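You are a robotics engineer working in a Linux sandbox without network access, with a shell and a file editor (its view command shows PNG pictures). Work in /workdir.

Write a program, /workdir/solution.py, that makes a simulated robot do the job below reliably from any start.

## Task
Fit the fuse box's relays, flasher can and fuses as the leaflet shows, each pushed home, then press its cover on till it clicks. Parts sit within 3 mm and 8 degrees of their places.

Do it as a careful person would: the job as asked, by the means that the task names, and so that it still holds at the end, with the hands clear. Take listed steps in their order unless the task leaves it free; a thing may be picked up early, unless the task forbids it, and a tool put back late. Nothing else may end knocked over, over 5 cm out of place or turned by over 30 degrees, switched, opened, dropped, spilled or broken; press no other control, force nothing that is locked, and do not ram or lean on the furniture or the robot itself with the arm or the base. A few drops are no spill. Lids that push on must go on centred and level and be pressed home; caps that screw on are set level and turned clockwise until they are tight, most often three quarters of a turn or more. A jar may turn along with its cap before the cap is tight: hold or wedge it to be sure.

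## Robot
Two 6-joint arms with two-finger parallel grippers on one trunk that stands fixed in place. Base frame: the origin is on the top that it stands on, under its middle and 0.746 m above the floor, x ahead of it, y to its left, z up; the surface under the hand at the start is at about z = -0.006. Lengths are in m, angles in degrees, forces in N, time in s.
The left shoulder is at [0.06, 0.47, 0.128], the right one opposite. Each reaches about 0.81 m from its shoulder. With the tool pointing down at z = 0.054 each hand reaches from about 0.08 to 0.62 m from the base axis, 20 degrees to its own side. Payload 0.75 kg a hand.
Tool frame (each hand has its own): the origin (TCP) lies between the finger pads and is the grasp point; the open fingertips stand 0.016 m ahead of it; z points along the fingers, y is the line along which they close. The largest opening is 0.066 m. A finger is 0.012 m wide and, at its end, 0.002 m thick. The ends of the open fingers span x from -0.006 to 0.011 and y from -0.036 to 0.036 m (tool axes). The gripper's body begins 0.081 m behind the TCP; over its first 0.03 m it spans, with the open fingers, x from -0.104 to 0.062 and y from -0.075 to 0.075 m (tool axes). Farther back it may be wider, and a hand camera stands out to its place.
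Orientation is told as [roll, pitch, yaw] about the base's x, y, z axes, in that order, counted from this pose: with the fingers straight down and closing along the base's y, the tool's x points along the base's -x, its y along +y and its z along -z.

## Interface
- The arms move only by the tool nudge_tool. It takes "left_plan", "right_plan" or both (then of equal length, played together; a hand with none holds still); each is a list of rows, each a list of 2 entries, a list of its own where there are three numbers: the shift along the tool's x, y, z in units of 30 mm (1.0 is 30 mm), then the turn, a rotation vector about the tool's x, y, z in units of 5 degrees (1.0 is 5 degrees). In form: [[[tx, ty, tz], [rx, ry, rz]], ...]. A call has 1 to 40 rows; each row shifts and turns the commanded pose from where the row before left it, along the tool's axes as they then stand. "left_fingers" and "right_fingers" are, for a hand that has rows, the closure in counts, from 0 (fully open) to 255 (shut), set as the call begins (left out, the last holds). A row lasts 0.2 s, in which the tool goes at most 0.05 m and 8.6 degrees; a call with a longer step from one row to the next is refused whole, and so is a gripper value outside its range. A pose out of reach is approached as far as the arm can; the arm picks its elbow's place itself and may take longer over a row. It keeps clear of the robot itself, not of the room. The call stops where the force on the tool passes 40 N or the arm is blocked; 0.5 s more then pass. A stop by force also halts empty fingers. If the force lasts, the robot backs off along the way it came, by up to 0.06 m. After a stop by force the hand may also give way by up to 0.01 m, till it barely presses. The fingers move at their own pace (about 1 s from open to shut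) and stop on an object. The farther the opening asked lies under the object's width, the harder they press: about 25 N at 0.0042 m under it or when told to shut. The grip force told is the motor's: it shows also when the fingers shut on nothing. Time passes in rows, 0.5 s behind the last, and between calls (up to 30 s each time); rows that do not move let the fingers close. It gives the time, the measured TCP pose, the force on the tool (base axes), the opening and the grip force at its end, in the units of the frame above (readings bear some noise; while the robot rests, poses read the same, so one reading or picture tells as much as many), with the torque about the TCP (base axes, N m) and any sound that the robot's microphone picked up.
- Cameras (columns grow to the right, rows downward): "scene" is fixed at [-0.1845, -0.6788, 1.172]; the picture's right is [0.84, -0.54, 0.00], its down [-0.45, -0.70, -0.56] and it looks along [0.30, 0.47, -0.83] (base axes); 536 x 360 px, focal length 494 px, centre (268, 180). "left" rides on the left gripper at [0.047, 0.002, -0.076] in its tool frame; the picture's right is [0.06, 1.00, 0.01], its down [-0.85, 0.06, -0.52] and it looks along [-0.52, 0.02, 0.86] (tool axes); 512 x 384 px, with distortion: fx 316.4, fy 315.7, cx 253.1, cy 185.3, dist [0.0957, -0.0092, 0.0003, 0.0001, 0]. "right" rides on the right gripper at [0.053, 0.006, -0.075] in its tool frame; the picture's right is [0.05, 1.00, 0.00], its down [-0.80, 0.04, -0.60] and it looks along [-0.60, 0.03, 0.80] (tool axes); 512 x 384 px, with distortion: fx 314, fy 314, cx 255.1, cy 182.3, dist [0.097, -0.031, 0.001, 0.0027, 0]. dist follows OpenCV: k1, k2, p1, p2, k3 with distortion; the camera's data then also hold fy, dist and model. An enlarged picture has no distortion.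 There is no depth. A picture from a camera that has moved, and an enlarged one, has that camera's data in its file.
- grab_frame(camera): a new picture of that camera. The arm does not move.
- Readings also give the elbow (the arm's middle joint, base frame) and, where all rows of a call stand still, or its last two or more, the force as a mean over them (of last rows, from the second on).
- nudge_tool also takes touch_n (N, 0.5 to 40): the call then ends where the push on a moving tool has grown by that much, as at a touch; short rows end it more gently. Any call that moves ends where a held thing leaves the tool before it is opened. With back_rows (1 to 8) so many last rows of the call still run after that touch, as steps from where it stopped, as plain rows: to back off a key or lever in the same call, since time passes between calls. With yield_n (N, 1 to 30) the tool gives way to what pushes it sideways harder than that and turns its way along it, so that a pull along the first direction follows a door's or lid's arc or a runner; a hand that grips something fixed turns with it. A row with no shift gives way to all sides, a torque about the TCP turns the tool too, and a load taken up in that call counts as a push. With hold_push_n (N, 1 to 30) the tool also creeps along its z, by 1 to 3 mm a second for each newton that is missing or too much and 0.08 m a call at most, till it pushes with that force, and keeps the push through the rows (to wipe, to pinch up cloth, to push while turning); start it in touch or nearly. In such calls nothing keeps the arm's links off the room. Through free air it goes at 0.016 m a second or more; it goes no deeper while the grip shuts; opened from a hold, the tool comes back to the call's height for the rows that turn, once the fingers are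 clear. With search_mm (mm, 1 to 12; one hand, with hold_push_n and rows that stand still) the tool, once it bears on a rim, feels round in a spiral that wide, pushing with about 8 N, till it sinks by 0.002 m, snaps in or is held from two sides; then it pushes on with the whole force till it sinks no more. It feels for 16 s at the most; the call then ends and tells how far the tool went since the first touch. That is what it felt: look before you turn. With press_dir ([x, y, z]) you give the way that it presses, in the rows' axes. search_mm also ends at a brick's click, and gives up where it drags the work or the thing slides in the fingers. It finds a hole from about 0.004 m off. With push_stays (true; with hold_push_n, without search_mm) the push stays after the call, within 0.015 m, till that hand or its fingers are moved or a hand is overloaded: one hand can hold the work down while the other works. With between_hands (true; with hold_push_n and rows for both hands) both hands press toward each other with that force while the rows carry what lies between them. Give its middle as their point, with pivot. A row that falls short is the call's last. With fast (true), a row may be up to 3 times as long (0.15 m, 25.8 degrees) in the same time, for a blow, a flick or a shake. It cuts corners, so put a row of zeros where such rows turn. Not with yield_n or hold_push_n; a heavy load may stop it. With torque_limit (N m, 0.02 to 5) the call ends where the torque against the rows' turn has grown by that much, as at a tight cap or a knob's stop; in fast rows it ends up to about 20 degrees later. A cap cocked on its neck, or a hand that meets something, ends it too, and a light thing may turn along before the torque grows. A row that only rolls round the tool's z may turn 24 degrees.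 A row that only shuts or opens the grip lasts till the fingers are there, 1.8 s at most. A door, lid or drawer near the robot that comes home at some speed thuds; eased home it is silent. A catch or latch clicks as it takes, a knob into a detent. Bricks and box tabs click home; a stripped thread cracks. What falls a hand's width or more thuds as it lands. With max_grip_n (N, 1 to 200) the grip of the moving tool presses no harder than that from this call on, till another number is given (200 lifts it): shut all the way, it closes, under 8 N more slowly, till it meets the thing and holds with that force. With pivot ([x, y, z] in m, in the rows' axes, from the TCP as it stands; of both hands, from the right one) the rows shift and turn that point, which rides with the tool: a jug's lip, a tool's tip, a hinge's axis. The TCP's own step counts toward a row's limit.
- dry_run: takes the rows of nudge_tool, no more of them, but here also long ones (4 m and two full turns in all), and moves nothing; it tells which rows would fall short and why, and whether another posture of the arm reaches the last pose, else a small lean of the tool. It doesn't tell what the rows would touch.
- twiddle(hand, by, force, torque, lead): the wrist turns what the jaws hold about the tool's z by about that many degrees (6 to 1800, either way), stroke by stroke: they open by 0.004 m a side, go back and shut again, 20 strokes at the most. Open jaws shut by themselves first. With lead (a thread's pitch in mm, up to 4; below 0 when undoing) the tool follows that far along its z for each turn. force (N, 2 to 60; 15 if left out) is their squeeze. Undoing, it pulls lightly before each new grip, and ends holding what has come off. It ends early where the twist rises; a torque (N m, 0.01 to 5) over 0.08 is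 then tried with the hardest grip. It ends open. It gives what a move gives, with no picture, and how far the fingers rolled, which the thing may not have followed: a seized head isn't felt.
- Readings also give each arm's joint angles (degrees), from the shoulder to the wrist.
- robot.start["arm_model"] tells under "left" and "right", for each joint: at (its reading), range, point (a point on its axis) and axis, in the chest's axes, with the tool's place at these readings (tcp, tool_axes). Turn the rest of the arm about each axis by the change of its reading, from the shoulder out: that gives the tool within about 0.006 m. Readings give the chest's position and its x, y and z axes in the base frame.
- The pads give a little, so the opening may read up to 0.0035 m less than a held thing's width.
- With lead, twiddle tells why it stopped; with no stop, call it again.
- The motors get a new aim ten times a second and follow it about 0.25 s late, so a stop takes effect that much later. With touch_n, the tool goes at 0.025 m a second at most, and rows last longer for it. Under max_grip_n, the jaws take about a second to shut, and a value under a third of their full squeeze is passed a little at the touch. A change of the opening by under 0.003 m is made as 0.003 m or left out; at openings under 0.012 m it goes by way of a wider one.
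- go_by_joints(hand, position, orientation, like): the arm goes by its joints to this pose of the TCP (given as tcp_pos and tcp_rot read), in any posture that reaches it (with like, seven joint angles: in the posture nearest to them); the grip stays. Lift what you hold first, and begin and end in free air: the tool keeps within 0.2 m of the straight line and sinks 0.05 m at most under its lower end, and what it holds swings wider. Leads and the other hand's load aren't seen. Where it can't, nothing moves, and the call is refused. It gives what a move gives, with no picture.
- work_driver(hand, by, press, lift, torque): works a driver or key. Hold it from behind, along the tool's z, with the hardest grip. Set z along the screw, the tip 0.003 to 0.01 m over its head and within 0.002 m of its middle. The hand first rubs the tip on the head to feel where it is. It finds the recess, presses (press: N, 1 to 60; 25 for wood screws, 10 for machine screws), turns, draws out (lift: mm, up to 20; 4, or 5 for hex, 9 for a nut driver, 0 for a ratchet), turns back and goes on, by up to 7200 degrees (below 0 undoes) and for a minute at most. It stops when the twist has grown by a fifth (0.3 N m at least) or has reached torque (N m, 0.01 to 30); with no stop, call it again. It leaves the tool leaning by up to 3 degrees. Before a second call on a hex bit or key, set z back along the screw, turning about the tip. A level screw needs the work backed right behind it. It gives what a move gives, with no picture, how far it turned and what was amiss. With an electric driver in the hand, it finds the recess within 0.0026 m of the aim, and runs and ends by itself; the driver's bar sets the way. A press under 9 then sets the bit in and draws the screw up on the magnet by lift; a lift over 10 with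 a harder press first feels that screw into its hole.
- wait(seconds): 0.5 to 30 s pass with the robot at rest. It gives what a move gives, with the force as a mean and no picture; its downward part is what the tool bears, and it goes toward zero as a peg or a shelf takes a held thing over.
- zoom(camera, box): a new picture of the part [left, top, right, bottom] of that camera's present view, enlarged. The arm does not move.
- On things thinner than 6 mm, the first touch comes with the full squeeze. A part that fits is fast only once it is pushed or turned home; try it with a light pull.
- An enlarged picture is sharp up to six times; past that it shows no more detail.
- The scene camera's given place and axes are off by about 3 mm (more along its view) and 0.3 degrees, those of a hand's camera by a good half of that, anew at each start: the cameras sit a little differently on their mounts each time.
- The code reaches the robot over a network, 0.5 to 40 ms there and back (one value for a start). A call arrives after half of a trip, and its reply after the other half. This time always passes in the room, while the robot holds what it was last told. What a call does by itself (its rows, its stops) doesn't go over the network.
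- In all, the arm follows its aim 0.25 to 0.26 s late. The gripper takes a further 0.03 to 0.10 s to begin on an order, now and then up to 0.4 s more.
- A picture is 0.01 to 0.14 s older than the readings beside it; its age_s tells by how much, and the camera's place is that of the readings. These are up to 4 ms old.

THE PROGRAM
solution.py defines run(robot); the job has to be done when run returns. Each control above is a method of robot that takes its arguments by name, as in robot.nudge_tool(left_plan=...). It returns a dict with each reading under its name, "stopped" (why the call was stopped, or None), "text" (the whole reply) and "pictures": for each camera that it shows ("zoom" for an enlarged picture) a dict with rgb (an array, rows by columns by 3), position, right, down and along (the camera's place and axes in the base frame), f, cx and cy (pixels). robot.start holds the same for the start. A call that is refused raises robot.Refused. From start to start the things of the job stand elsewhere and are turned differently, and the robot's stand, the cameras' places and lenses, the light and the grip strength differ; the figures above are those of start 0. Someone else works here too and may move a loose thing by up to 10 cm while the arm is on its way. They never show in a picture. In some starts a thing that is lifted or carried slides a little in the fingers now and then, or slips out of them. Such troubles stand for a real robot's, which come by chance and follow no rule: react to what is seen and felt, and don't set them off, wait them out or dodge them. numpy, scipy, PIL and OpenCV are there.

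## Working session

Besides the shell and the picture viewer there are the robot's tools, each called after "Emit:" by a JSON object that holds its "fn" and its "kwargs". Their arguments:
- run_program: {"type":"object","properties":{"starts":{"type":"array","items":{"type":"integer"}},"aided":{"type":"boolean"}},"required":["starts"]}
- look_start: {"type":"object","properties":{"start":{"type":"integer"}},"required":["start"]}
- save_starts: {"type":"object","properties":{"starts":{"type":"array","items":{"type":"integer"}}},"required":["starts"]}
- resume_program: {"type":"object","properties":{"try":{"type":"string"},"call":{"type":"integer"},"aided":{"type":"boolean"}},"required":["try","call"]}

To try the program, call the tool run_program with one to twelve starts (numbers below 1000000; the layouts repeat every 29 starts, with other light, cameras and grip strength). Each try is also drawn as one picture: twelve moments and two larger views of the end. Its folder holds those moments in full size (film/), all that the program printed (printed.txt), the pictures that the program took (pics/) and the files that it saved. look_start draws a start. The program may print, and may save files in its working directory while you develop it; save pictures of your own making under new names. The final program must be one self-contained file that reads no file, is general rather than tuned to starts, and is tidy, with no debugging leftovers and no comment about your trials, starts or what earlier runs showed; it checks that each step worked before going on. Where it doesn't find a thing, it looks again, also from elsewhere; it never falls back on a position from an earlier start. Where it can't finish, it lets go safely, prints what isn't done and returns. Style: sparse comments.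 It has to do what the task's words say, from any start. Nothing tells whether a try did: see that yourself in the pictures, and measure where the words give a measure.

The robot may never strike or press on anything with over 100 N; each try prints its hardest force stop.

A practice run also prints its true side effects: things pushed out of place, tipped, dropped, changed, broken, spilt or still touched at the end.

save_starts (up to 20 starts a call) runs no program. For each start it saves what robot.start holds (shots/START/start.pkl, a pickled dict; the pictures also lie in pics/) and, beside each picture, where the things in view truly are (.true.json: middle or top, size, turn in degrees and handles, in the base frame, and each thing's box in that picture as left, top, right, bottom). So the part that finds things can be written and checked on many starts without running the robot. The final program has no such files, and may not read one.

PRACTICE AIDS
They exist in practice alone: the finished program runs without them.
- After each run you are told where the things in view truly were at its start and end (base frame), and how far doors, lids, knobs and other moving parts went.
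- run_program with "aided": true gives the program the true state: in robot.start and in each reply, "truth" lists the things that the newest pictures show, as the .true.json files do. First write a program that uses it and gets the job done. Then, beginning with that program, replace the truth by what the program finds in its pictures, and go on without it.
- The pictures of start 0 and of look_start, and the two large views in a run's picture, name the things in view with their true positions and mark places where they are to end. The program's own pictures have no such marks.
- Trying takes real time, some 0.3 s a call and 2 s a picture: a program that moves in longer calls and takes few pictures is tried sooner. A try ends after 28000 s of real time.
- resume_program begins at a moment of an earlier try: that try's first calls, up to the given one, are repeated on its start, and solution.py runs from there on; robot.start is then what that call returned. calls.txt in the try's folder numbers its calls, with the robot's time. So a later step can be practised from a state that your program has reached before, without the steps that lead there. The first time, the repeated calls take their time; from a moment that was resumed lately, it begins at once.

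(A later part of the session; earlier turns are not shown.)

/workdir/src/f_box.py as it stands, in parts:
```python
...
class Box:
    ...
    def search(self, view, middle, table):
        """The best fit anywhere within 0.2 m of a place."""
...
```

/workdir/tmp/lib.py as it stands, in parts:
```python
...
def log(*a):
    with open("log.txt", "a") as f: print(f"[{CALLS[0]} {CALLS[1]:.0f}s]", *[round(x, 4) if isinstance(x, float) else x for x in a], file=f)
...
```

```bash
cd /workdir && cat src/j_hands.py
```

```text
# ---------------------------------------------------------------- choosing grips

class Planner:
    """A part goes into its seat held by the head; one that lies otherwise has to be passed from hand to hand."""

    def __init__(self, room, arms, box, stock):
        self.room, self.arms, self.box, self.stock = room, arms, box, stock
        self.variety = 0.0

    def whim(self):
        return self.room.dice.uniform(0, self.variety)

    def distance(self, points, part):
        """Distance of points from the box and the other loose parts."""
        blocks = self.box.blocks() + [block for other in self.stock.parts if other is not part for block in other.blocks()]
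        return np.min([distance_from(*block, points) for block in blocks], axis=0)

    def crowding(self, part, end, grip):
        """How close the open hand comes to other things in this grip: 0 is clear, 1.5 is touching."""
        fingers = np.concatenate([finger_corners(part.width(end) + 0.009, sign, 2) for sign in (-1, 1)], 1) * MM
        balls = np.r_[np.pad(np.linspace(*fingers, 6).reshape(-1, 3), ((0, 0), (0, 1))), HAND_BALLS[1:]]
        return 1.5 * max(1 - (self.distance(apply(part.reach(grip), balls[:, :3]), part) - balls[:, 3]).min() / 0.004, 0)

    def seating(self, arm, part, seat, held):
        """The easier way round to set a part that is held so into a seat: its effort and its yaw."""
        def effort(yaw):
            T = self.box.seat(seat) @ turn(Z * yaw) @ inv(held)
            in_box = inv(self.box.T) @ T
            poses = [T, shift(Z * 0.045) @ T, self.room.above(arm, T, part.bulk(held))]
            return self.room.strain(arm, poses) + 0.15 * (in_box[1, 0] * in_box[1, 3] > 0.01)
        return min((effort(yaw), yaw) for yaw in (0, 180))

    def routes(self, part, seat):
        """The effort left from each (arm, end held), and the end to be taken next."""
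        ends = ("head", "foot", "side")
        left = {(arm, end): (np.inf, None) for arm in self.arms for end in ends}
        for arm in self.arms:
            left[arm, "head"] = self.seating(arm, part, seat, inv(part.grasps("head")[0]))[0], None
        for _, (arm, end), then in itertools.product(range(3), list(left), ends):
            effort = left[arm.other, then][0] + (1.2 if "side" in (end, then) else 1.6)
            if then != end and effort < left[arm, end][0]:
                left[arm, end] = effort, then
        return left

    def next_end(self, routes, arm, end, approach):
        """Effort and end for the other hand, given the direction (in the part) from which this one holds."""
        if end != "side":
            return routes[arm, end]
        return min((routes[arm.other, then][0] + 1.2, then) for then, sign in (("head", 1), ("foot", -1))
                   if sign * approach[2] > -0.25)

    def pick(self, part, seat):
        """The arm, the end and the grip for a part; one that is hard to get at is taken by its length, to be moved."""
        upper, routes, best = part.upper_end(), self.routes(part, seat), (np.inf,)
        ends, tilts = ((upper, "length"), (0, 12, 25, 38, 50)) if upper == "side" else ((upper,), (0, 12, 25))
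        bases = [(end, base) for end in ends for base in part.grasps(end)]
        leans = [(sign * tilt, lean) for lean in (0, 5, -5) for tilt in tilts for sign in (1, -1)[:1 + bool(tilt)]]
        for (end, base), (tilt, lean), arm in itertools.product(bases, leans, self.arms):
            grip = base @ turn(Y * tilt, TIP) @ turn(X * lean, TIP)
            T = part.reach(grip)
            if end == "length":
                effort, then = 7 * (self.stock.tries(part) % 3 != 2), None
            elif end == "head" and routes[arm, end][1] is None or part.kind == "cover":
                effort, then = self.seating(arm, part, seat, inv(grip))[0], None
            else:
                effort, then = self.next_end(routes, arm, end, grip[:3, 2])
            effort += abs(tilt) / 35 + abs(lean) / 5 + 0.2 * (grip[2, 0] * (1 if then == "head" else -1) < -0.5) + self.whim()
            if effort < best[0] and T[2, 2] < -0.5:
                effort += self.room.strain(arm, [T, shift(Z * 0.025) @ T, self.room.above(arm, T, part.bulk(inv(grip)))])
                effort += self.crowding(part, end, grip) if effort < best[0] else 0
                best = min(best, (effort, arm, end, grip), key=lambda option: option[0])
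        if best[0] == np.inf:
            raise Trouble(f"no hand can take the {part.kind} where it lies")
        log("plan", best[1].side, best[2], best[0], self.crowding(part, *best[2:]), best[3][:3, 2], best[3][:3, 0], part.middle * 1000, {(a.side[0], e): (round(float(v[0]), 1), v[1]) for (a, e), v in routes.items() if e == "head"})  #dbg
        return best[1:]

    def meeting(self, giver, end):
        """Where to hold the part out, and the other hand's grip on it."""
        part, taker, best = giver.load, giver.other, (np.inf,)
        toward = -Y * np.sign(SHOULDER[giver.side][1])
        spots = np.array(list(itertools.product((0.26, 0.32, 0.2), (0, 0.06, -0.06), [self.room.table])))
        prices = norm(spots - spots[0]) * 3 + 0.3 * (self.distance(spots + Z * 0.025, part) < 0.01)
        for grip in part.grasps(end):
            a, b = part.held[2, :3], grip[:3, 2]
            line = unit(a - b)
            down = unit(np.cross(line, np.cross(a + b + 0.01 * grip[:3, 0], line)))
            base = np.c_[-Z, toward, np.cross(-Z, toward)] @ np.c_[down, line, np.cross(down, line)].T
            rolls = range(0, 360, 30) if norm(a + b) < 0.5 else (0, 25, -25)
            for z, (spot, price), roll in itertools.product((0.115, 0.15, 0.19, 0.24), zip(spots, prices), rolls):
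                H = pose(rot(Y * roll) @ base, spot + Z * z)
                effort = 8 * z + price + norm(a + b) * abs(wrap(roll)) / 100 + self.whim() / 2
                for arm, T in ((giver, H @ inv(part.held)), (taker, H @ grip)):
                    if effort < best[0]:
                        effort += self.room.strain(arm, [T, T @ shift(-Z * 0.06)]) + 0.25 * (1 - T[2, 0])
                        effort += abs(arm.joints(T)[5] - arm.q[5]) / 1000
                best = min(best, (effort, H, grip), key=lambda option: option[0])
        if best[0] == np.inf:
            raise Trouble("the hands can't meet")
        _, H, grip = best; log("meet", end, best[0], H[:3, 3], giver.joints(H @ inv(part.held)), taker.joints(H @ grip), self.room.clearance(taker, taker.joints(H @ grip), giver.joints(H @ inv(part.held))))  #dbg
        return best[1:]

    def resting_place(self, arm):
        """A pose for the held part on a bare spot of the table, or else where it came from."""
        part = arm.load
        axes = DOWN @ part.held[:3, :3]
        up = max((sign * axes @ axis for axis in (Z, part.across) for sign in (1, -1)), key=lambda v: v[2])
        spots = np.insert(CELLS[self.stock.bare], 2, self.room.table, axis=1)
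        prices = norm(spots - [0.25, 0.4 * SHOULDER[arm.side][1], 0]) - 10 * self.distance(spots, part).clip(0, 0.05)
        spots = [*spots[np.argsort(prices)[:6]], np.r_[part.middle[:2], part.foot]]
        options = [(k, part.resting(rot(Z * yaw) @ swing(up, Z) @ axes, spot)) for k, spot in enumerate(spots) for yaw in range(0, 360, 45)]

        def effort(option):
            T = option[1] @ inv(part.held)
            return option[0] + self.room.strain(arm, [T, self.room.above(arm, T)]) + abs(arm.joints(T)[5] - arm.q[5]) / 300
        best = (0, part.T) if part.kind == "cover" else min(options, key=effort)
        if effort(best) == np.inf:
            raise Trouble(f"there is no place to lay the {part.kind} down")
        return best[1]


# ---------------------------------------------------------------- handling

class Hands:
    """Picks parts up, passes them on and lays them down."""

    def __init__(self, room, arms, stock, planner):
        self.room, self.arms, self.stock, self.planner = room, arms, stock, planner

    @property
    def holder(self):
        return next((arm for arm in self.arms if arm.load), None)

    def move_in(self, arm, T, tolerance):
        """Glides to a pose, and once more if it came to rest too far off; gives the miss along the tool's axes."""
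        for _ in range(3):
            arm.glide(T, 0.05)
            rep(arm, T, "  in")  #dbg
            miss = deviation(inv(T) @ arm.tool, np.eye(4), TIP)[:3]
            if np.all(np.abs(miss) < np.array(tolerance) * MM) or arm.force[2] > TOUCH:
                break
        return miss

    def hover(self, arm, T, gap=None):
        """Brings a hand over a pose, with the other one out of its way."""
        self.room.park(arm.other)
        T = self.room.above(arm, T)
        if T is None:
            raise Trouble(f"the place is out of the {arm.side} hand's reach")
        self.room.travel(arm, arm.joints(T), gap)

    def rise(self, arm, gap=None):
        T = self.room.above(arm, arm.tool, least=0.01)
        if T is None:
            arm.steer([arm.q - [0, 12, 0, 0, 0, 0]], gap)
        else:
            arm.glide(T, 0.13, gap)

    def grip(self, arm, part, T, end):
        """Shuts the fingers on a part that is at T; they centre it and turn it square."""
        arm.fingers(0)
        log("  grip", end, arm.gap, part.width(end))  #dbg
        if not -0.0045 - 0.012 * (end == "length") < arm.gap - part.width(end) < 0.003:
            raise Trouble(f"the {arm.side} hand missed the {part.kind}")
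        held = inv(arm.tool) @ T
        closing = held[:3, :3] @ part.closing(end)
        held = turn(rotvec(swing(closing * np.sign(closing[1]), Y)), TIP) @ held
        part.held, part.end = shift(-Y * apply(held, part.shape.centre)[1]) @ held, end
        part.imprint, part.doubtful = None, part.kind == "fuse"
        arm.load, arm.other.load = part, None
        self.stock.remove(part)

    def feel(self, arm):
        part = arm.load
        if arm.gap < part.width(part.end) * 0.4:
            arm.load = None
            self.stock.remove(part, apply(arm.tool, TIP))
            raise Trouble(f"the {part.kind} slipped out of the {arm.side} hand")

    def check_hold(self, arm, view=None):
        """Measures how the part sits in the fingers: closely, or in a given picture for whether it has slid."""
        self.feel(arm)
        part, doubt = arm.load, 0.3 if view else 1
        view = (view or arm.look(part.corners(arm.tool @ part.held), 0.008)).within(arm.tool)
        if part.imprint is not None:
            # Edge on, a fuse's outline says little; its print shows the least slide.
            match = cv2.matchTemplate(part.head_in(view, (2, 10)), part.imprint, cv2.TM_CCOEFF_NORMED)
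            moved = norm(np.unravel_index(match.argmax(), match.shape) - (np.array(match.shape) - 1) / 2)
            part.doubtful = bool(moved > 5 or match.max() < 0.45)
            log("  print", moved / 8, float(match.max()), truth_tilt(apply(arm.tool, TIP)))  #dbg
            return
        prior = belief(np.array([2, 0.6, 1.5]) * MM * doubt, np.array([2, 4, 1.5]) * doubt)
        fit = max((refine(view, part.shape, turn(Y * angle * doubt, TIP) @ part.held, prior, 0.002, part.held) for angle in (0, -3, 3)),
                  key=lambda fit: fit.score - 0.005 * apart(fit.T, part.held)[1])
        slid = track(view, part.shape, part.held, belief([0.006, 0.0007, 0.006], [3, 15, 2]), 0.008,
                     [Y * angle for angle in range(-24, 25, 3 if part.kind == "cover" else 6)])
        show(view, [(part.shape, fit.T), (part.shape, slid.T)][:1 + (slid.score > fit.score + 0.05)], f"own {fit.score:.2f} {slid.score:.2f} {dv(fit.T, part.held).round(1)} {dv(slid.T, part.held).round(1)}")  #dbg
        fit = slid if slid.score > fit.score + 0.05 else fit
        if fit.score < 0.3:
            raise Trouble(f"the {part.kind} can't be made out in the {arm.side} hand")
        part.held = fit.T

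    def locate(self, arm, part, reach, prior, turns):
        view = arm.look(part.corners(part.T), 0.006 + reach)
        fit = track(view, part.shape, part.T, prior, reach, [Z * angle for angle in turns])
        fit = part.find_blades(view, fit)
        show(view, [(part.shape, fit.T)], f"pre {fit.score:.2f} {fit.share([BLADES]):.2f} {dv(fit.T, part.T, part.shape.centre).round(1)} {(apply(fit.T, part.shape.hull)[:, 2].min() - self.room.table) * 1000:.1f}")  #dbg
        if not part.convincing(fit, 0.1):
            self.stock.remove(part, part.middle)
            raise Trouble(f"the {part.kind} isn't where it lay")
        part.T = fit.T
        return view

    def pick(self, part, seat):
        TAG[0] = "pick"  #dbg
        for _ in range(2):
            arm, end, grip = self.planner.pick(part, seat)
            width, thin = part.width(end), part.kind == "fuse" and end in ("side", "length")
            expected = self.planner.crowding(part, end, grip)
            self.hover(arm, part.reach(grip), width + 0.024)
            part.settle(self.locate(arm, part, 0.02, belief(0.008, [2, 2, 6]), range(-8, 9, 4)), self.room.table)
            if self.planner.crowding(part, end, grip) < max(expected + 0.8, 1.5):
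                break
        self.stock.tried.append(part.middle)
        if self.stock.tries(part) % 2 == 0:
            self.stock.remove(part, part.middle)  # should this try fail too, the part is looked at afresh
        arm.glide(shift(Z * 0.025) @ part.reach(grip), gap=width + 0.012)
        self.locate(arm, part, 0.005, belief([0.005, 0.005, 0.002], [1.5, 1.5, 4]), (0,))
        for spare in (0.009, 0.003):
            arm.glide(shift(Z * (0.011 if thin else 0.02)) @ part.reach(grip), 0.05, width + spare)
            if self.move_in(arm, part.reach(grip), (2, 3, 1.8 if thin else 2.5))[2] > -0.0045:
                break
        else:
            raise Trouble(f"the fingers don't get round the {part.kind}")
        self.grip(arm, part, part.T, end)
        arm.glide(shift(Z * 0.025) @ arm.tool)
        self.rise(arm)
        self.feel(arm)

    def meet(self, giver, end):
        """Holds the part out, and sets the other hand in front of one of its ends; gives that hand's grip."""
        part, taker = giver.load, giver.other
        H, grip = self.planner.meeting(giver, end)
        self.room.travel(giver, giver.joints(H @ inv(part.held)))
        self.room.travel(taker, taker.joints(H @ grip @ shift(-Z * 0.06)), part.width(end) + 0.018)
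        return grip

    def measure(self, arm, thorough):
        """Finds how a part is turned in a hand with the other hand's camera; if thorough, also where it sits."""
        self.feel(arm)
        part, k = arm.load, 3 if thorough else 1
        view = arm.other.look(part.corners(arm.tool @ part.held), 0.008).within(arm.tool)
        prior = belief(np.array([2, 2 / k, 2]) * MM, [2, 4 * k, 15 if part.kind == "can" else 2])
        fit = part.find_blades(view, track(view, part.shape, part.held, prior, 0.004 + 0.002 * k, np.outer(range(-2 * k, 2 * k + 1), 4 * Y)))
        show(view, [(part.shape, fit.T)], f"giver {fit.score:.2f} {fit.share([BLADES]):.2f} {dv(fit.T, part.held, part.shape.centre).round(1)}")  #dbg
        if fit.score > 0.45:
            moved = deviation(fit.T, part.held, part.shape.centre)[:3]
            part.held = shift(-Y * moved) @ fit.T if thorough else turn(rotvec(fit.T @ inv(part.held)), TIP) @ part.held
            part.doubtful |= norm(moved[::2]) > 0.005
        if part.kind == "fuse" and part.end == "head":
            view = arm.look(part.corners(arm.tool @ part.held), 0.008).within(arm.tool)
            fit = track(view, part.shape, part.held, belief([0.002, 0.0006, 0.001], [1.5, 0.7, 1.5]), 0.003)
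            show(view, [(part.shape, fit.T)], f"mine {fit.score:.2f} {dv(fit.T, part.held).round(1)}")  #dbg
            part.held = fit.T if fit.score > 0.4 else part.held
            part.imprint = part.head_in(view)

    def hand_over(self, giver, end):
        TAG[0] = "hand"  #dbg
        part, taker, side_on = giver.load, giver.other, giver.load.end == "side"
        grip = self.meet(giver, end)
        self.check_hold(giver)
        H = giver.tool @ part.held
        taker.glide(H @ grip @ shift(-Z * 0.03))
        view = taker.look(part.corners(H))
        fit = track(view, part.shape, H, belief(0.001, 1), 0.006)
        show(view, [(part.shape, fit.T)], f"taker {fit.score:.2f} {dv(fit.T, H, part.shape.centre).round(1)}")  #dbg
        H = fit.T if fit.score > 0.45 else H
        self.feel(giver)
        self.move_in(taker, H @ grip, (2, 2, 1.5))
        opening = giver.gap + 0.014
        self.grip(taker, part, H, end)
        giver.fingers(opening)
        giver.glide(giver.tool @ shift(-Z * 0.06))
        part.doubtful &= not side_on
        self.measure(taker, False)

    def bring(self, seat):
        """Fetches the part for a seat, and passes it on until a hand holds it ready; gives that arm."""
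        for _ in range(3):
            if not self.holder:
                self.pick(self.stock.part_for(seat), seat)
            part = self.holder.load
            if part.end != "length":
                break
            self.lay_down(self.holder)
        else:
            raise Trouble(f"the {part.kind} can't be got at")
        for _ in range(4):
            effort, end = self.planner.next_end(self.planner.routes(part, seat), self.holder, part.end, part.held[2, :3])
            if end is None or effort == np.inf or part.kind == "cover":
                break
            self.hand_over(self.holder, end)
        if part.end == "head" and part.kind != "cover" and (part.doubtful or part.kind == "fuse" and part.imprint is None):
            self.meet(self.holder, "side")
            self.measure(self.holder, True)
        part.doubtful = False
        return self.holder

    def let_go(self, arm):
        arm.relax(arm.gap + 0.008)
        arm.load = None
        arm.glide(shift(Z * 0.02) @ arm.tool, 0.05)
        self.rise(arm, WIDE)

    def lay_down(self, arm):
        TAG[0] = "lay"  #dbg
        part = arm.load
        place = self.planner.resting_place(arm)
        T = place @ inv(part.held)
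        self.hover(arm, T)
        arm.glide(shift(Z * 0.015) @ T)
        self.move_in(arm, T, (5, 5, 2))
        part.T = place
        self.stock.add(part)
        self.let_go(arm)

    def back_off(self):
        """After a mishap: notes what is still held, and takes both hands into free air."""
        TAG[0] = "recover"  #dbg
        if self.holder:
            with contextlib.suppress(Trouble):
                self.holder.relax(0)
                self.feel(self.holder)
        for arm in sorted(self.arms, key=lambda arm: bool(arm.load)):
            if not arm.load:
                arm.relax(arm.gap + 0.008)
            if not arm.load and apart(arm.tool, arm.other.tool)[0] < 0.05:
                arm.glide(arm.tool @ shift(-Z * 0.055))
            elif self.room.headroom(arm, arm.q) < 0.02:
                if within_range(arm.joints(shift(Z * 0.04) @ arm.tool)):
                    arm.glide(shift(Z * 0.04) @ arm.tool, 0.05)
                self.rise(arm)
```

```bash
cd /workdir && cat src/k_job.py; cat tmp/c4.py; cat tmp/off.py; cat tmp/ed.py
```

```text
# ---------------------------------------------------------------- fitting

NUDGES = np.array([(0, 0), (0, 0), (0, 1.8), (0, -1.8), (1.5, 0), (-1.5, 0), (0, 0), (0, 3.2), (0, -3.2), (2.8, 0), (-2.8, 0)]) * MM


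class Fitter:
    """Sets a held part into its seat, or the cover onto the box, and pushes it home."""

    def __init__(self, room, box, hands):
        self.room, self.box, self.hands = room, box, hands

    def sight(self, arm, reach):
        """Finds the box anew in a picture, past what the hand holds."""
        view, part = arm.look(), arm.load
        glass = len(self.box.fitted) == len(SEATS)
        past = view.without(apply(arm.tool @ part.held, part.shape.corners[0] if glass else part.shape.hull), 0.002) if part else view
        self.box.lost = self.box.follow(past, reach, 0.36 if glass else 0.5) is False
        if self.box.lost:
            raise Trouble("the box isn't where it stood")
        return view

    def verify(self, arm, reach):
        self.hands.check_hold(arm, self.sight(arm, reach))
        if arm.load.doubtful:
            raise Trouble(f"the {arm.load.kind} slid in the fingers")

    def push(self, arm, home, point):
        """Presses harder and harder until something snaps or the force is at its limit."""
        start, force = arm.tool, 8
        height = first = deviation(start, home, point)[2]
        for _ in range(10):
            force = min(force + np.clip(35 - norm(arm.force), -3, 5), 39)
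            arm.press(shift(Z * (height - first - 0.001)) @ start, force, point)
            sunk, height = height - deviation(arm.tool, home, point)[2], deviation(arm.tool, home, point)[2]
            log("  push", force, dv(arm.tool, home, point), arm.force, arm.gap, arm.snapped)  #dbg
            if arm.snapped or sunk < 0.4 * MM and norm(arm.force) > 33 or height < -0.007:
                break
        arm.press(arm.tool, 1, point)

    def insert(self, arm, seat):
        """Ends with the part in its seat and still held; whether it is home, the snap tells."""
        TAG[0] = "insert"  #dbg
        part, cover = arm.load, seat == COVER
        effort, yaw = self.hands.planner.seating(arm, part, seat, part.held)
        if effort == np.inf or part.end != "head":
            raise Trouble(f"the {arm.side} hand can't reach the seat")

        def over(height, nudge=(0, 0)):
            return self.box.seat(seat) @ shift(np.r_[nudge, height]) @ turn(Z * yaw) @ inv(part.held)

        entry = (LEDGE if cover else BLADE) * part.unit
        self.hands.hover(arm, over(0.01))
        if part.kind != "fuse":
            self.hands.check_hold(arm)
        self.verify(arm, 0.025)
        arm.glide(over(0.045))
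        for nudge in np.r_[NUDGES[:7], NUDGES] * 0.6 if cover else NUDGES:
            for _ in range(3):
                arm.glide(over(entry + 0.005, nudge), 0.05)
                rep(arm, over(entry + 0.005, nudge), f"  low {nudge * 1000}")  #dbg
                self.verify(arm, 0.008)
                foot = apply(part.held, -Z * (0 if cover else entry))
                miss = deviation(arm.tool, over(entry + 0.005, nudge), foot)
                if norm(miss[:2]) < 0.003 and abs(miss[2]) < 0.004 and norm(miss[3:5]) < np.radians(1 if cover else 3):
                    break
            if arm.lower(over(entry, nudge), foot, 0.0045, (0.8 if cover else 1.2) * MM) > (2.4 if cover else 1.6) * MM:
                self.push(arm, over(0), part.held[:3, 3])
                if arm.snapped:
                    return
                self.sight(arm, 0.008)
                miss = deviation(arm.tool, over(0), part.held[:3, 3])
                log("NOTE no snap", miss[:3] * 1000)  #dbg
                if miss[2] < (0.003 if cover else 0.007) and norm(miss[:2]) < 0.004:
                    return
            arm.glide(shift(Z * (deviation(over(entry), arm.tool, foot)[2] + 0.011)) @ arm.tool)
        part.doubtful = self.box.lost = True
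        raise Trouble(f"the {part.kind} doesn't go into its place")

    def press_head(self, arm, part, seat, grip):
        """Pushes on a part's head with the shut fingers."""
        TAG[0] = "head"  #dbg
        self.sight(arm, 0.008)
        T = self.box.seat(seat) @ pose(grip, Z * HEIGHT[part.kind] * part.unit) @ shift(-TIP)
        arm.glide(shift(Z * 0.025) @ T, gap=0)
        self.hands.move_in(arm, shift(Z * 0.009) @ T, (2, 1.5, 3))
        arm.lower(shift(Z * 0.004) @ T, TIP, 0.004, 0.8 * MM)
        self.push(arm, T, TIP)
        proud = max(deviation(arm.tool, T, TIP)[2], 0)
        arm.glide(shift(Z * 0.02) @ arm.tool)
        self.hands.rise(arm, WIDE)
        return proud

    def take_out(self, arm, part, seat, grip, proud):
        self.sight(arm, 0.008)
        T = shift(Z * proud) @ self.box.seat(seat)
        arm.glide(shift(Z * 0.025) @ T @ grip, gap=part.width("head") + 0.009)
        self.hands.move_in(arm, T @ grip, (3, 2, 2))
        self.hands.grip(arm, part, T, "head")
        part.doubtful = True

    def fit(self, arm, seat):
        part, arm.snapped = arm.load, False
        try:
            self.insert(arm, seat)
            grip = min(part.grasps("head"), key=lambda grip: apart(self.box.seat(seat) @ grip, arm.tool)[1])
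            self.hands.stock.remove(part, self.box.seat(seat)[:3, 3])
            self.hands.let_go(arm)
            proud = 0 if arm.snapped else self.press_head(arm, part, seat, grip)
            if not arm.snapped:
                self.take_out(arm, part, seat, grip, proud)
                raise Trouble(f"the {part.kind} doesn't snap home")
        finally:
            if arm.snapped:
                self.box.fitted[seat], arm.load = part.kind, None
                self.hands.stock.remove(part)


# ---------------------------------------------------------------- the job

class Job:
    def __init__(self, robot):
        self.arms = [Arm(robot, side) for side in SHOULDER]
        self.arms[0].other, self.arms[1].other = self.arms[::-1]
        self.room, self.box = Room(), Box()
        self.stock = Stock(self.room, self.arms, self.box)
        self.planner = Planner(self.room, self.arms, self.box, self.stock)
        self.hands = Hands(self.room, self.arms, self.stock, self.planner)
        self.fitter = Fitter(self.room, self.box, self.hands)

    def attempt(self, step, *arguments):
        """Does a step and tells whether it worked; if not, takes the hands into free air."""
        try:
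            step(*arguments)
            return True
        except Trouble as trouble:
            print(f"Setback: {trouble}.")
            log("SETBACK", trouble)  #dbg
        for _ in range(3):
            with contextlib.suppress(Trouble):
                self.hands.back_off()
                break
        return False

    def study(self):
        self.stock.plan = self.stock.plan or read_leaflet(self.room, self.arms) + [("cover", None)]
        self.stock.search(self.box.T[:2, 3], ((1, 0), (1, 1)))

    def fill(self, seat):
        checkpoint(self, seat)  #dbg
        if self.box.lost:
            before = self.box.T
            self.box.place(find_box(self.room, self.arms, self.box)[2].T)
            self.box.false_alarms += np.all(np.less(apart(before, self.box.T), (0.006, 3)))
        self.fitter.fit(self.hands.bring(seat), seat)

    def fill_all(self, seats):
        """Fills these seats; one that gives trouble again and again waits until the others are done."""
        setbacks = dict.fromkeys(seats, 0)
        while True:
            waiting = [seat for seat in seats if seat not in self.box.fitted and setbacks[seat] < 12]
            if not waiting:
                return
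            seat = min(waiting, key=lambda seat: setbacks[seat] // 4)
            self.planner.variety = 0.4 * min(setbacks[seat], 5)
            if not self.attempt(self.fill, seat):
                setbacks[seat] += 4 if self.stock.hopeless else 1
                if self.hands.holder and setbacks[seat] % 4 == 0:
                    self.empty_hands()

    def empty_hands(self):
        for _ in range(3):
            if self.hands.holder:
                self.attempt(self.hands.lay_down, self.hands.holder)

    def work(self):
        for step in (lambda: calibrate(self.room, self.arms, self.box), self.study):
            if not any(self.attempt(step) for _ in range(3)):
                return
        self.assemble()

    def assemble(self):
        for seats in (sorted(range(5), key=lambda seat: self.stock.plan[seat][0] == "can"), (5, 6, 7), (8, 9, 10), (11, 12, 13)):
            self.fill_all(seats)
        if len(self.box.fitted) == len(SEATS):
            self.fill_all([COVER])

    def finish(self):
        self.empty_hands()
        for arm in self.arms * 2:
            self.attempt(self.room.park, arm)
        empty = [str(seat + 1) for seat in range(len(SEATS)) if seat not in self.box.fitted]
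        if empty:
            print(f"Not done: seats {', '.join(empty)} are empty (1 to 5 take relays and can), and the cover is off.")
        elif COVER not in self.box.fitted:
            print("Not done: all parts are fitted, but the cover hasn't clicked on.")
        else:
            print("Done: all parts are pushed home and the cover has clicked on.")


def run(robot):
    job = Job(robot)
    job.work()
    job.finish()
exec(open('/workdir/tmp/off.py').read())
import re
def find_foam(view, table, scale):
    top = table + FOAM * scale * MM
    plan = from_above(view, top, 1000)
    seen, warmth = plan.hidden == 0, plan.tone[..., 0] - plan.tone[..., 2]
    usual = np.median(plan.tone[seen & (warmth >= np.percentile(warmth[seen], 60))], axis=0)
    pale = seen & (warmth < 0.55 * (usual[0] - usual[2])) & (plan.tone[..., 0] > usual[0] - 0.15)
    pale = cv2.morphologyEx(cv2.medianBlur(pale.astype(np.uint8), 3), cv2.MORPH_CLOSE, disc(4))
    wide = cv2.dilate(cv2.erode(pale, disc(19)), disc(26)) & cv2.morphologyEx(pale, cv2.MORPH_OPEN, disc(5))
    return plan, [cv2.convexHull(c)[:, 0] for c in cv2.findContours(wide, cv2.RETR_EXTERNAL, cv2.CHAIN_APPROX_SIMPLE)[0] if cv2.contourArea(c) > 1000]
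I=[]
for run in sorted(glob.glob('runs/021*')):
    cps=sorted(glob.glob(f'{run}/cp*.pkl'),key=lambda p:int(p.split('cp')[-1][:-4])); S=pickle.load(open(cps[0],'rb'))
    D=[d for d in pickle.load(open(f'{run}/data.pkl','rb'))['views'] if d['tag']=='search' and d['f']<400]
    for d in D[:2]:
        v=mk(d,'/workdir/'+run); t=S['room']['table']; plan,H=find_foam(v,t,S['box']['scale']); im=v.rgb[...,::-1].copy()
        for h in H: cv2.polylines(im,[v.project(plan.on_level(h,t+0.0192)).astype(np.int32)],True,(0,0,255),2)
        I.append(cv2.resize(im[:300],(320,188),interpolation=cv2.INTER_AREA))
I+=[0*I[0]]*(-len(I)%5)
cv2.imwrite('tmp/m.png',np.vstack([np.hstack(I[k:k+5]) for k in range(0,len(I),5)]))
exec(open('/workdir/tmp/lib.py').read()); exec(open('/workdir/tmp/dbg.py').read())
@functools.lru_cache
def zooms(run): return sorted(glob.glob(run+'/pics/*_zoom.png'),key=lambda p:int(p.split('/')[-1].split('_')[0]))
def mk(d,run):
    rgb=cv2.imdecode(d['jpg'],1) if 'jpg' in d else cv2.imread(zooms(run)[d['k']-1])[...,::-1]
    v=View(dict(rgb=rgb,f=d['f'],cx=d['cx'],cy=d['cy']),d['camera'])
    v.hidden=np.unpackbits(d['hidden']).reshape(v.hidden.shape) if 'jpg' in d else cv2.imdecode(d['hidden'],0); v.d=d; v.number=d['n']; return v
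def views(run,tag=None,ns=None):
    run=glob.glob(f'/workdir/runs/{run}')[0]
    return {d['n']:mk(d,run) for d in pickle.load(open(run+'/data.pkl','rb'))['views'] if (tag is None or d['tag'].startswith(tag)) and (ns is None or d['n'] in ns)}
def log(*a): print(*a)
s_=open('/workdir/tmp/g2.py').read(); exec(s_[s_.index('def tune'):s_.index('def box(')])
def sub(f,a,b,n=1):
    s=open('/workdir/src/'+f).read(); assert a in s,(f,a); open('/workdir/src/'+f,'w').write(s.replace(a,b) if n==0 else s.replace(a,b,n))
def cut(f,a,b,new):
    s=open('/workdir/src/'+f).read(); i=s.index(a); j=s.index(b,i) if b else len(s); open('/workdir/src/'+f,'w').write(s[:i]+new+s[j:])
```

```bash
cd /workdir && python - <<'E'
import glob,re
rows=[]
for f in sorted(glob.glob('runs/02[01]*/log.txt')+glob.glob('runs/019*/log.txt')):
    for l in open(f):
        m=re.search(r'\] +id (\w+) ([\d.]+) ([\d.]+) (\d+) ([\d.]+) (\d+) (\[.*?\]) (\w+) (\w+) (\S+) (\S+) <(.*)>',l)
        if m: rows.append((f.split('/')[1],)+m.groups())
print(len(rows))
def ok(r): 
    k=r[1]; t=r[12]
    return (k=='fuse' and 'fuse' in t and 'box' not in t) or (k=='relay' and 'relay' in t) or (k=='can' and 'can' in t)
viv=lambda r:(r[8]=='True')==(r[1]=='fuse')
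F=[r for r in rows if not ok(r) and viv(r)]
F.sort(key=lambda r:-float(r[2]))
print('false', len(F))
for r in F[:28]: print(r[0][:12],*r[1:7],*r[9:])
T=[r for r in rows if ok(r) and (r[9]=='False' or not viv(r))]
print('missed',len(T),'of',sum(map(ok,rows)))
for r in T[:25]: print(r[0][:12],*r[1:7],*r[8:])
E
```

```text
699
false 123
021_start39 relay 0.7637 0.0 0 0.5327 30 True 1.00 21 
021_start39 relay 0.7636 0.0 0 0.4804 30 True 1.00 18 
021_start39 relay 0.7635 0.0929 10 0.5207 30 True 1.00 13 
021_start39 relay 0.7631 0.0 0 0.5068 30 True 1.00 14 
021_start39 relay 0.7609 0.0 0 0.5912 30 True 1.00 12 
021_start39 relay 0.7537 0.0 0 0.6743 30 True 1.00 18 
021_start39 relay 0.7307 0.0794 14 0.6157 30 True 1.00 22 
020_start10 fuse 0.7295 0.0 0 0.0 0 True 0.99 16 
021_start39 relay 0.7284 0.7199 118 0.0 0 True -0.01 -3 
021_start39 relay 0.7275 0.0 0 0.0357 30 False 1.00 5 
020_start10 fuse 0.7271 0.0 0 0.0 0 True 0.71 23 
020_start10 fuse 0.72 0.0 0 0.0 0 True 0.89 -19 
021_start39 relay 0.7132 0.2678 4 0.5994 30 True 1.00 9 
021_start55 fuse 0.7081 0.7634 42 0.0 0 True 0.10 -6 
021_start39 relay 0.7015 0.0229 4 0.2692 30 False 1.00 13 
021_start39 relay 0.6959 0.0 0 0.4818 30 True 1.00 12 
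021_start55 relay 0.6866 0.0 0 0.1124 30 False 1.00 11 
021_start39 relay 0.6767 0.4272 6 0.6048 30 True 1.00 9 
020_start10 fuse 0.6531 0.0 0 0.0 0 False 1.00 33 
021_start39 relay 0.6528 0.0164 22 0.8698 30 True 1.00 19 
021_start39 relay 0.6502 0.28 14 0.6191 30 True 1.00 13 
020_start10 fuse 0.6465 0.0 0 0.0 0 False 1.00 49 
021_start39 relay 0.6424 0.0 0 0.4461 30 True 0.87 22 
020_start10 fuse 0.64 0.0 0 0.0 0 False 1.00 -0 
021_start34 relay 0.6356 0.0 0 0.1766 30 False 1.00 6 
020_start0 fuse 0.6344 0.0 0 0.0 0 False 0.99 31 
021_start39 relay 0.6341 0.0982 14 0.6322 30 True 1.00 13 
021_start39 relay 0.6332 0.2804 78 0.0 0 False 0.04 4 
missed 56 of 341
020_start0 fuse 0.578 0.1429 30 0.0 0 True False 1.00 6 orange fuse 9
020_start0 relay 0.6099 0.6864 28 0.187 30 False False 0.03 -4 black relay 8
020_start0 fuse 0.621 0.2102 22 0.0 0 True False 1.00 3 orange fuse 8
020_start10 relay 0.589 0.1135 67 0.6893 30 False False -0.04 -4 black relay 8
020_start10 fuse 0.5453 0.2609 4 0.0 0 True False 1.00 24 orange fuse 9
020_start10 fuse 0.5706 0.3457 22 0.0 0 True False 1.00 10 blue fuse 8
020_start10 fuse 0.6436 0.0603 12 0.0 0 True False 0.22 -3 blue fuse 17
020_start10 fuse 0.5418 0.368 22 0.0 0 True False 1.00 23 orange fuse 8
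020_start10 fuse 0.6171 0.2841 14 0.0 0 True False 1.00 14 blue fuse 9
020_start10 fuse 0.5389 0.3116 27 0.0 0 True False 0.98 9 blue fuse 12
020_start10 fuse 0.5996 0.0 0 0.0 0 True False 0.73 23 orange fuse 6
020_start10 fuse 0.7238 0.0 0 0.0 0 False True 0.80 -13 red fuse 28
020_start10 fuse 0.5948 0.0 0 0.0 0 True False 0.99 15 orange fuse 9
020_start10 fuse 0.5473 0.3282 12 0.0 0 True False 0.98 21 orange fuse 8
020_start10 fuse 0.5982 0.396 30 0.0 0 True False 0.99 19 orange fuse 7
020_start10 fuse 0.5678 0.6063 42 0.0 0 False False 0.05 -11 red fuse 16
020_start10 fuse 0.646 0.2438 8 0.0 0 True False 1.00 15 yellow fuse 10
020_start10 fuse 0.5728 0.1395 22 0.0 0 True False 1.00 13 yellow fuse 8
020_start10 fuse 0.6347 0.2032 22 0.0 0 False False 1.00 -31 yellow fuse 21
020_start10 fuse 0.536 0.55 48 0.0 0 True False -1.00 18 green fuse 6
020_start10 fuse 0.5555 0.5239 42 0.0 0 False False 0.03 33 green fuse 23
020_start10 fuse 0.5897 0.0 0 0.0 0 False False 0.98 -31 yellow fuse 21
020_start10 fuse 0.5747 0.21 6 0.0 0 False False 0.93 -74 green fuse 9
020_start10 fuse 0.7102 0.0 0 0.0 0 False True 1.00 -26 yellow fuse 25
020_start10 fuse 0.605 0.2793 8 0.0 0 True False 1.00 17 red fuse 8
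```

```bash
cd /workdir && cat > tmp/ids.py <<'E'
import glob,re,sys
rows=[]
for f in sorted(sum((glob.glob(f'runs/{g}/log.txt') for g in sys.argv[1:]),[])):
    for l in open(f):
        if '=== SEAT' in l: break
        m=re.search(r'\[(\d+) .*?\] +id (\w+) ([\d.]+) ([\d.]+) (\d+) ([\d.]+) (\d+) (\[.*?\]) (\w+) (\w+) (\S+) (\S+) <(.*)>',l)
        if m: rows.append((f.split('/')[1]+':'+m.group(1),)+m.groups()[1:])
def ok(r): 
    k=r[1]; t=r[12]
    return (k=='fuse' and 'fuse' in t and 'box' not in t) or (k=='relay' and 'relay' in t) or (k=='can' and 'can' in t)
viv=lambda r:(r[8]=='True')==(r[1]=='fuse')
F=[r for r in rows if not ok(r) and viv(r)]
F.sort(key=lambda r:-float(r[2]))
print('false', len(F))
for r in F[:14]: print(r[0],*r[1:7],*r[9:])
T=[r for r in rows if ok(r) and (r[9]=='False' or not viv(r))]
print('missed',len(T),'of',sum(map(ok,rows)))
for r in T[:25]: print(r[0],*r[1:7],*r[8:])
E
python tmp/ids.py '019*' '02[01]*'
```

```text
false 48
021_start55:79 relay 0.6866 0.0 0 0.1124 30 False 1.00 11 
021_start34:180 relay 0.6356 0.0 0 0.1766 30 False 1.00 6 
020_start0:236 fuse 0.6344 0.0 0 0.0 0 False 0.99 31 
020_start0:233 fuse 0.6309 0.0 0 0.0 0 False 0.99 2 
021_start46:91 fuse 0.621 0.0 0 0.0 0 False 1.00 9 
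020_start0:104 relay 0.6196 0.0 0 0.2606 30 False 1.00 7 
021_start34:62 fuse 0.6047 0.0 0 0.0 0 False 1.00 9 black relay 13
021_start48:136 relay 0.599 0.0 0 0.1787 30 False 1.00 8 
020_start0:112 relay 0.5943 0.0 0 0.2359 30 False 1.00 4 
021_start34:61 fuse 0.5866 0.0 0 0.0 0 False 1.00 8 black relay 15
020_start10:71 relay 0.5843 0.1657 62 0.7408 30 False -0.07 0 
021_start30:168 fuse 0.5794 0.0 0 0.0 0 False 1.00 -10 routing fork 6
021_start43:75 fuse 0.5612 0.2607 8 0.0 0 False 1.00 9 
020_start0:83 relay 0.5589 0.0 0 0.355 30 False 1.00 7 
missed 15 of 272
020_start0:44 fuse 0.578 0.1429 30 0.0 0 True False 1.00 6 orange fuse 9
020_start0:45 relay 0.6099 0.6864 28 0.187 30 False False 0.03 -4 black relay 8
020_start0:168 fuse 0.621 0.2102 22 0.0 0 True False 1.00 3 orange fuse 8
020_start10:56 relay 0.589 0.1135 67 0.6893 30 False False -0.04 -4 black relay 8
020_start4:57 fuse 0.5803 0.2545 56 0.0 0 True False 0.08 -0 orange fuse 4
020_start7:65 relay 0.5691 0.4898 96 0.0 0 False False -0.04 -0 black relay 4
020_start8:59 fuse 0.5529 0.4414 58 0.0 0 True False 0.10 -4 yellow fuse 9
021_start29:75 fuse 0.6561 0.0 0 0.0 0 True False 1.00 5 orange fuse 7
021_start30:70 fuse 0.5786 0.6109 56 0.0 0 True False 0.07 -4 green fuse 6
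021_start31:58 fuse 0.5059 0.6279 36 0.0 0 True False -0.03 -2 orange fuse 7
021_start31:59 fuse 0.6415 0.6376 36 0.0 0 False True 0.07 -1 red fuse 3
021_start34:155 relay 0.6848 0.4168 33 0.6547 30 False False -0.01 -7 black relay 3
021_start48:46 relay 0.7375 0.7445 34 0.7988 30 True True -0.01 -4 black relay 2
021_start48:56 fuse 0.6498 0.3374 56 0.0 0 True False 0.09 -3 orange fuse 3
021_start55:50 fuse 0.733 0.7998 36 0.0 0 False True 0.09 -3 red fuse 4
```

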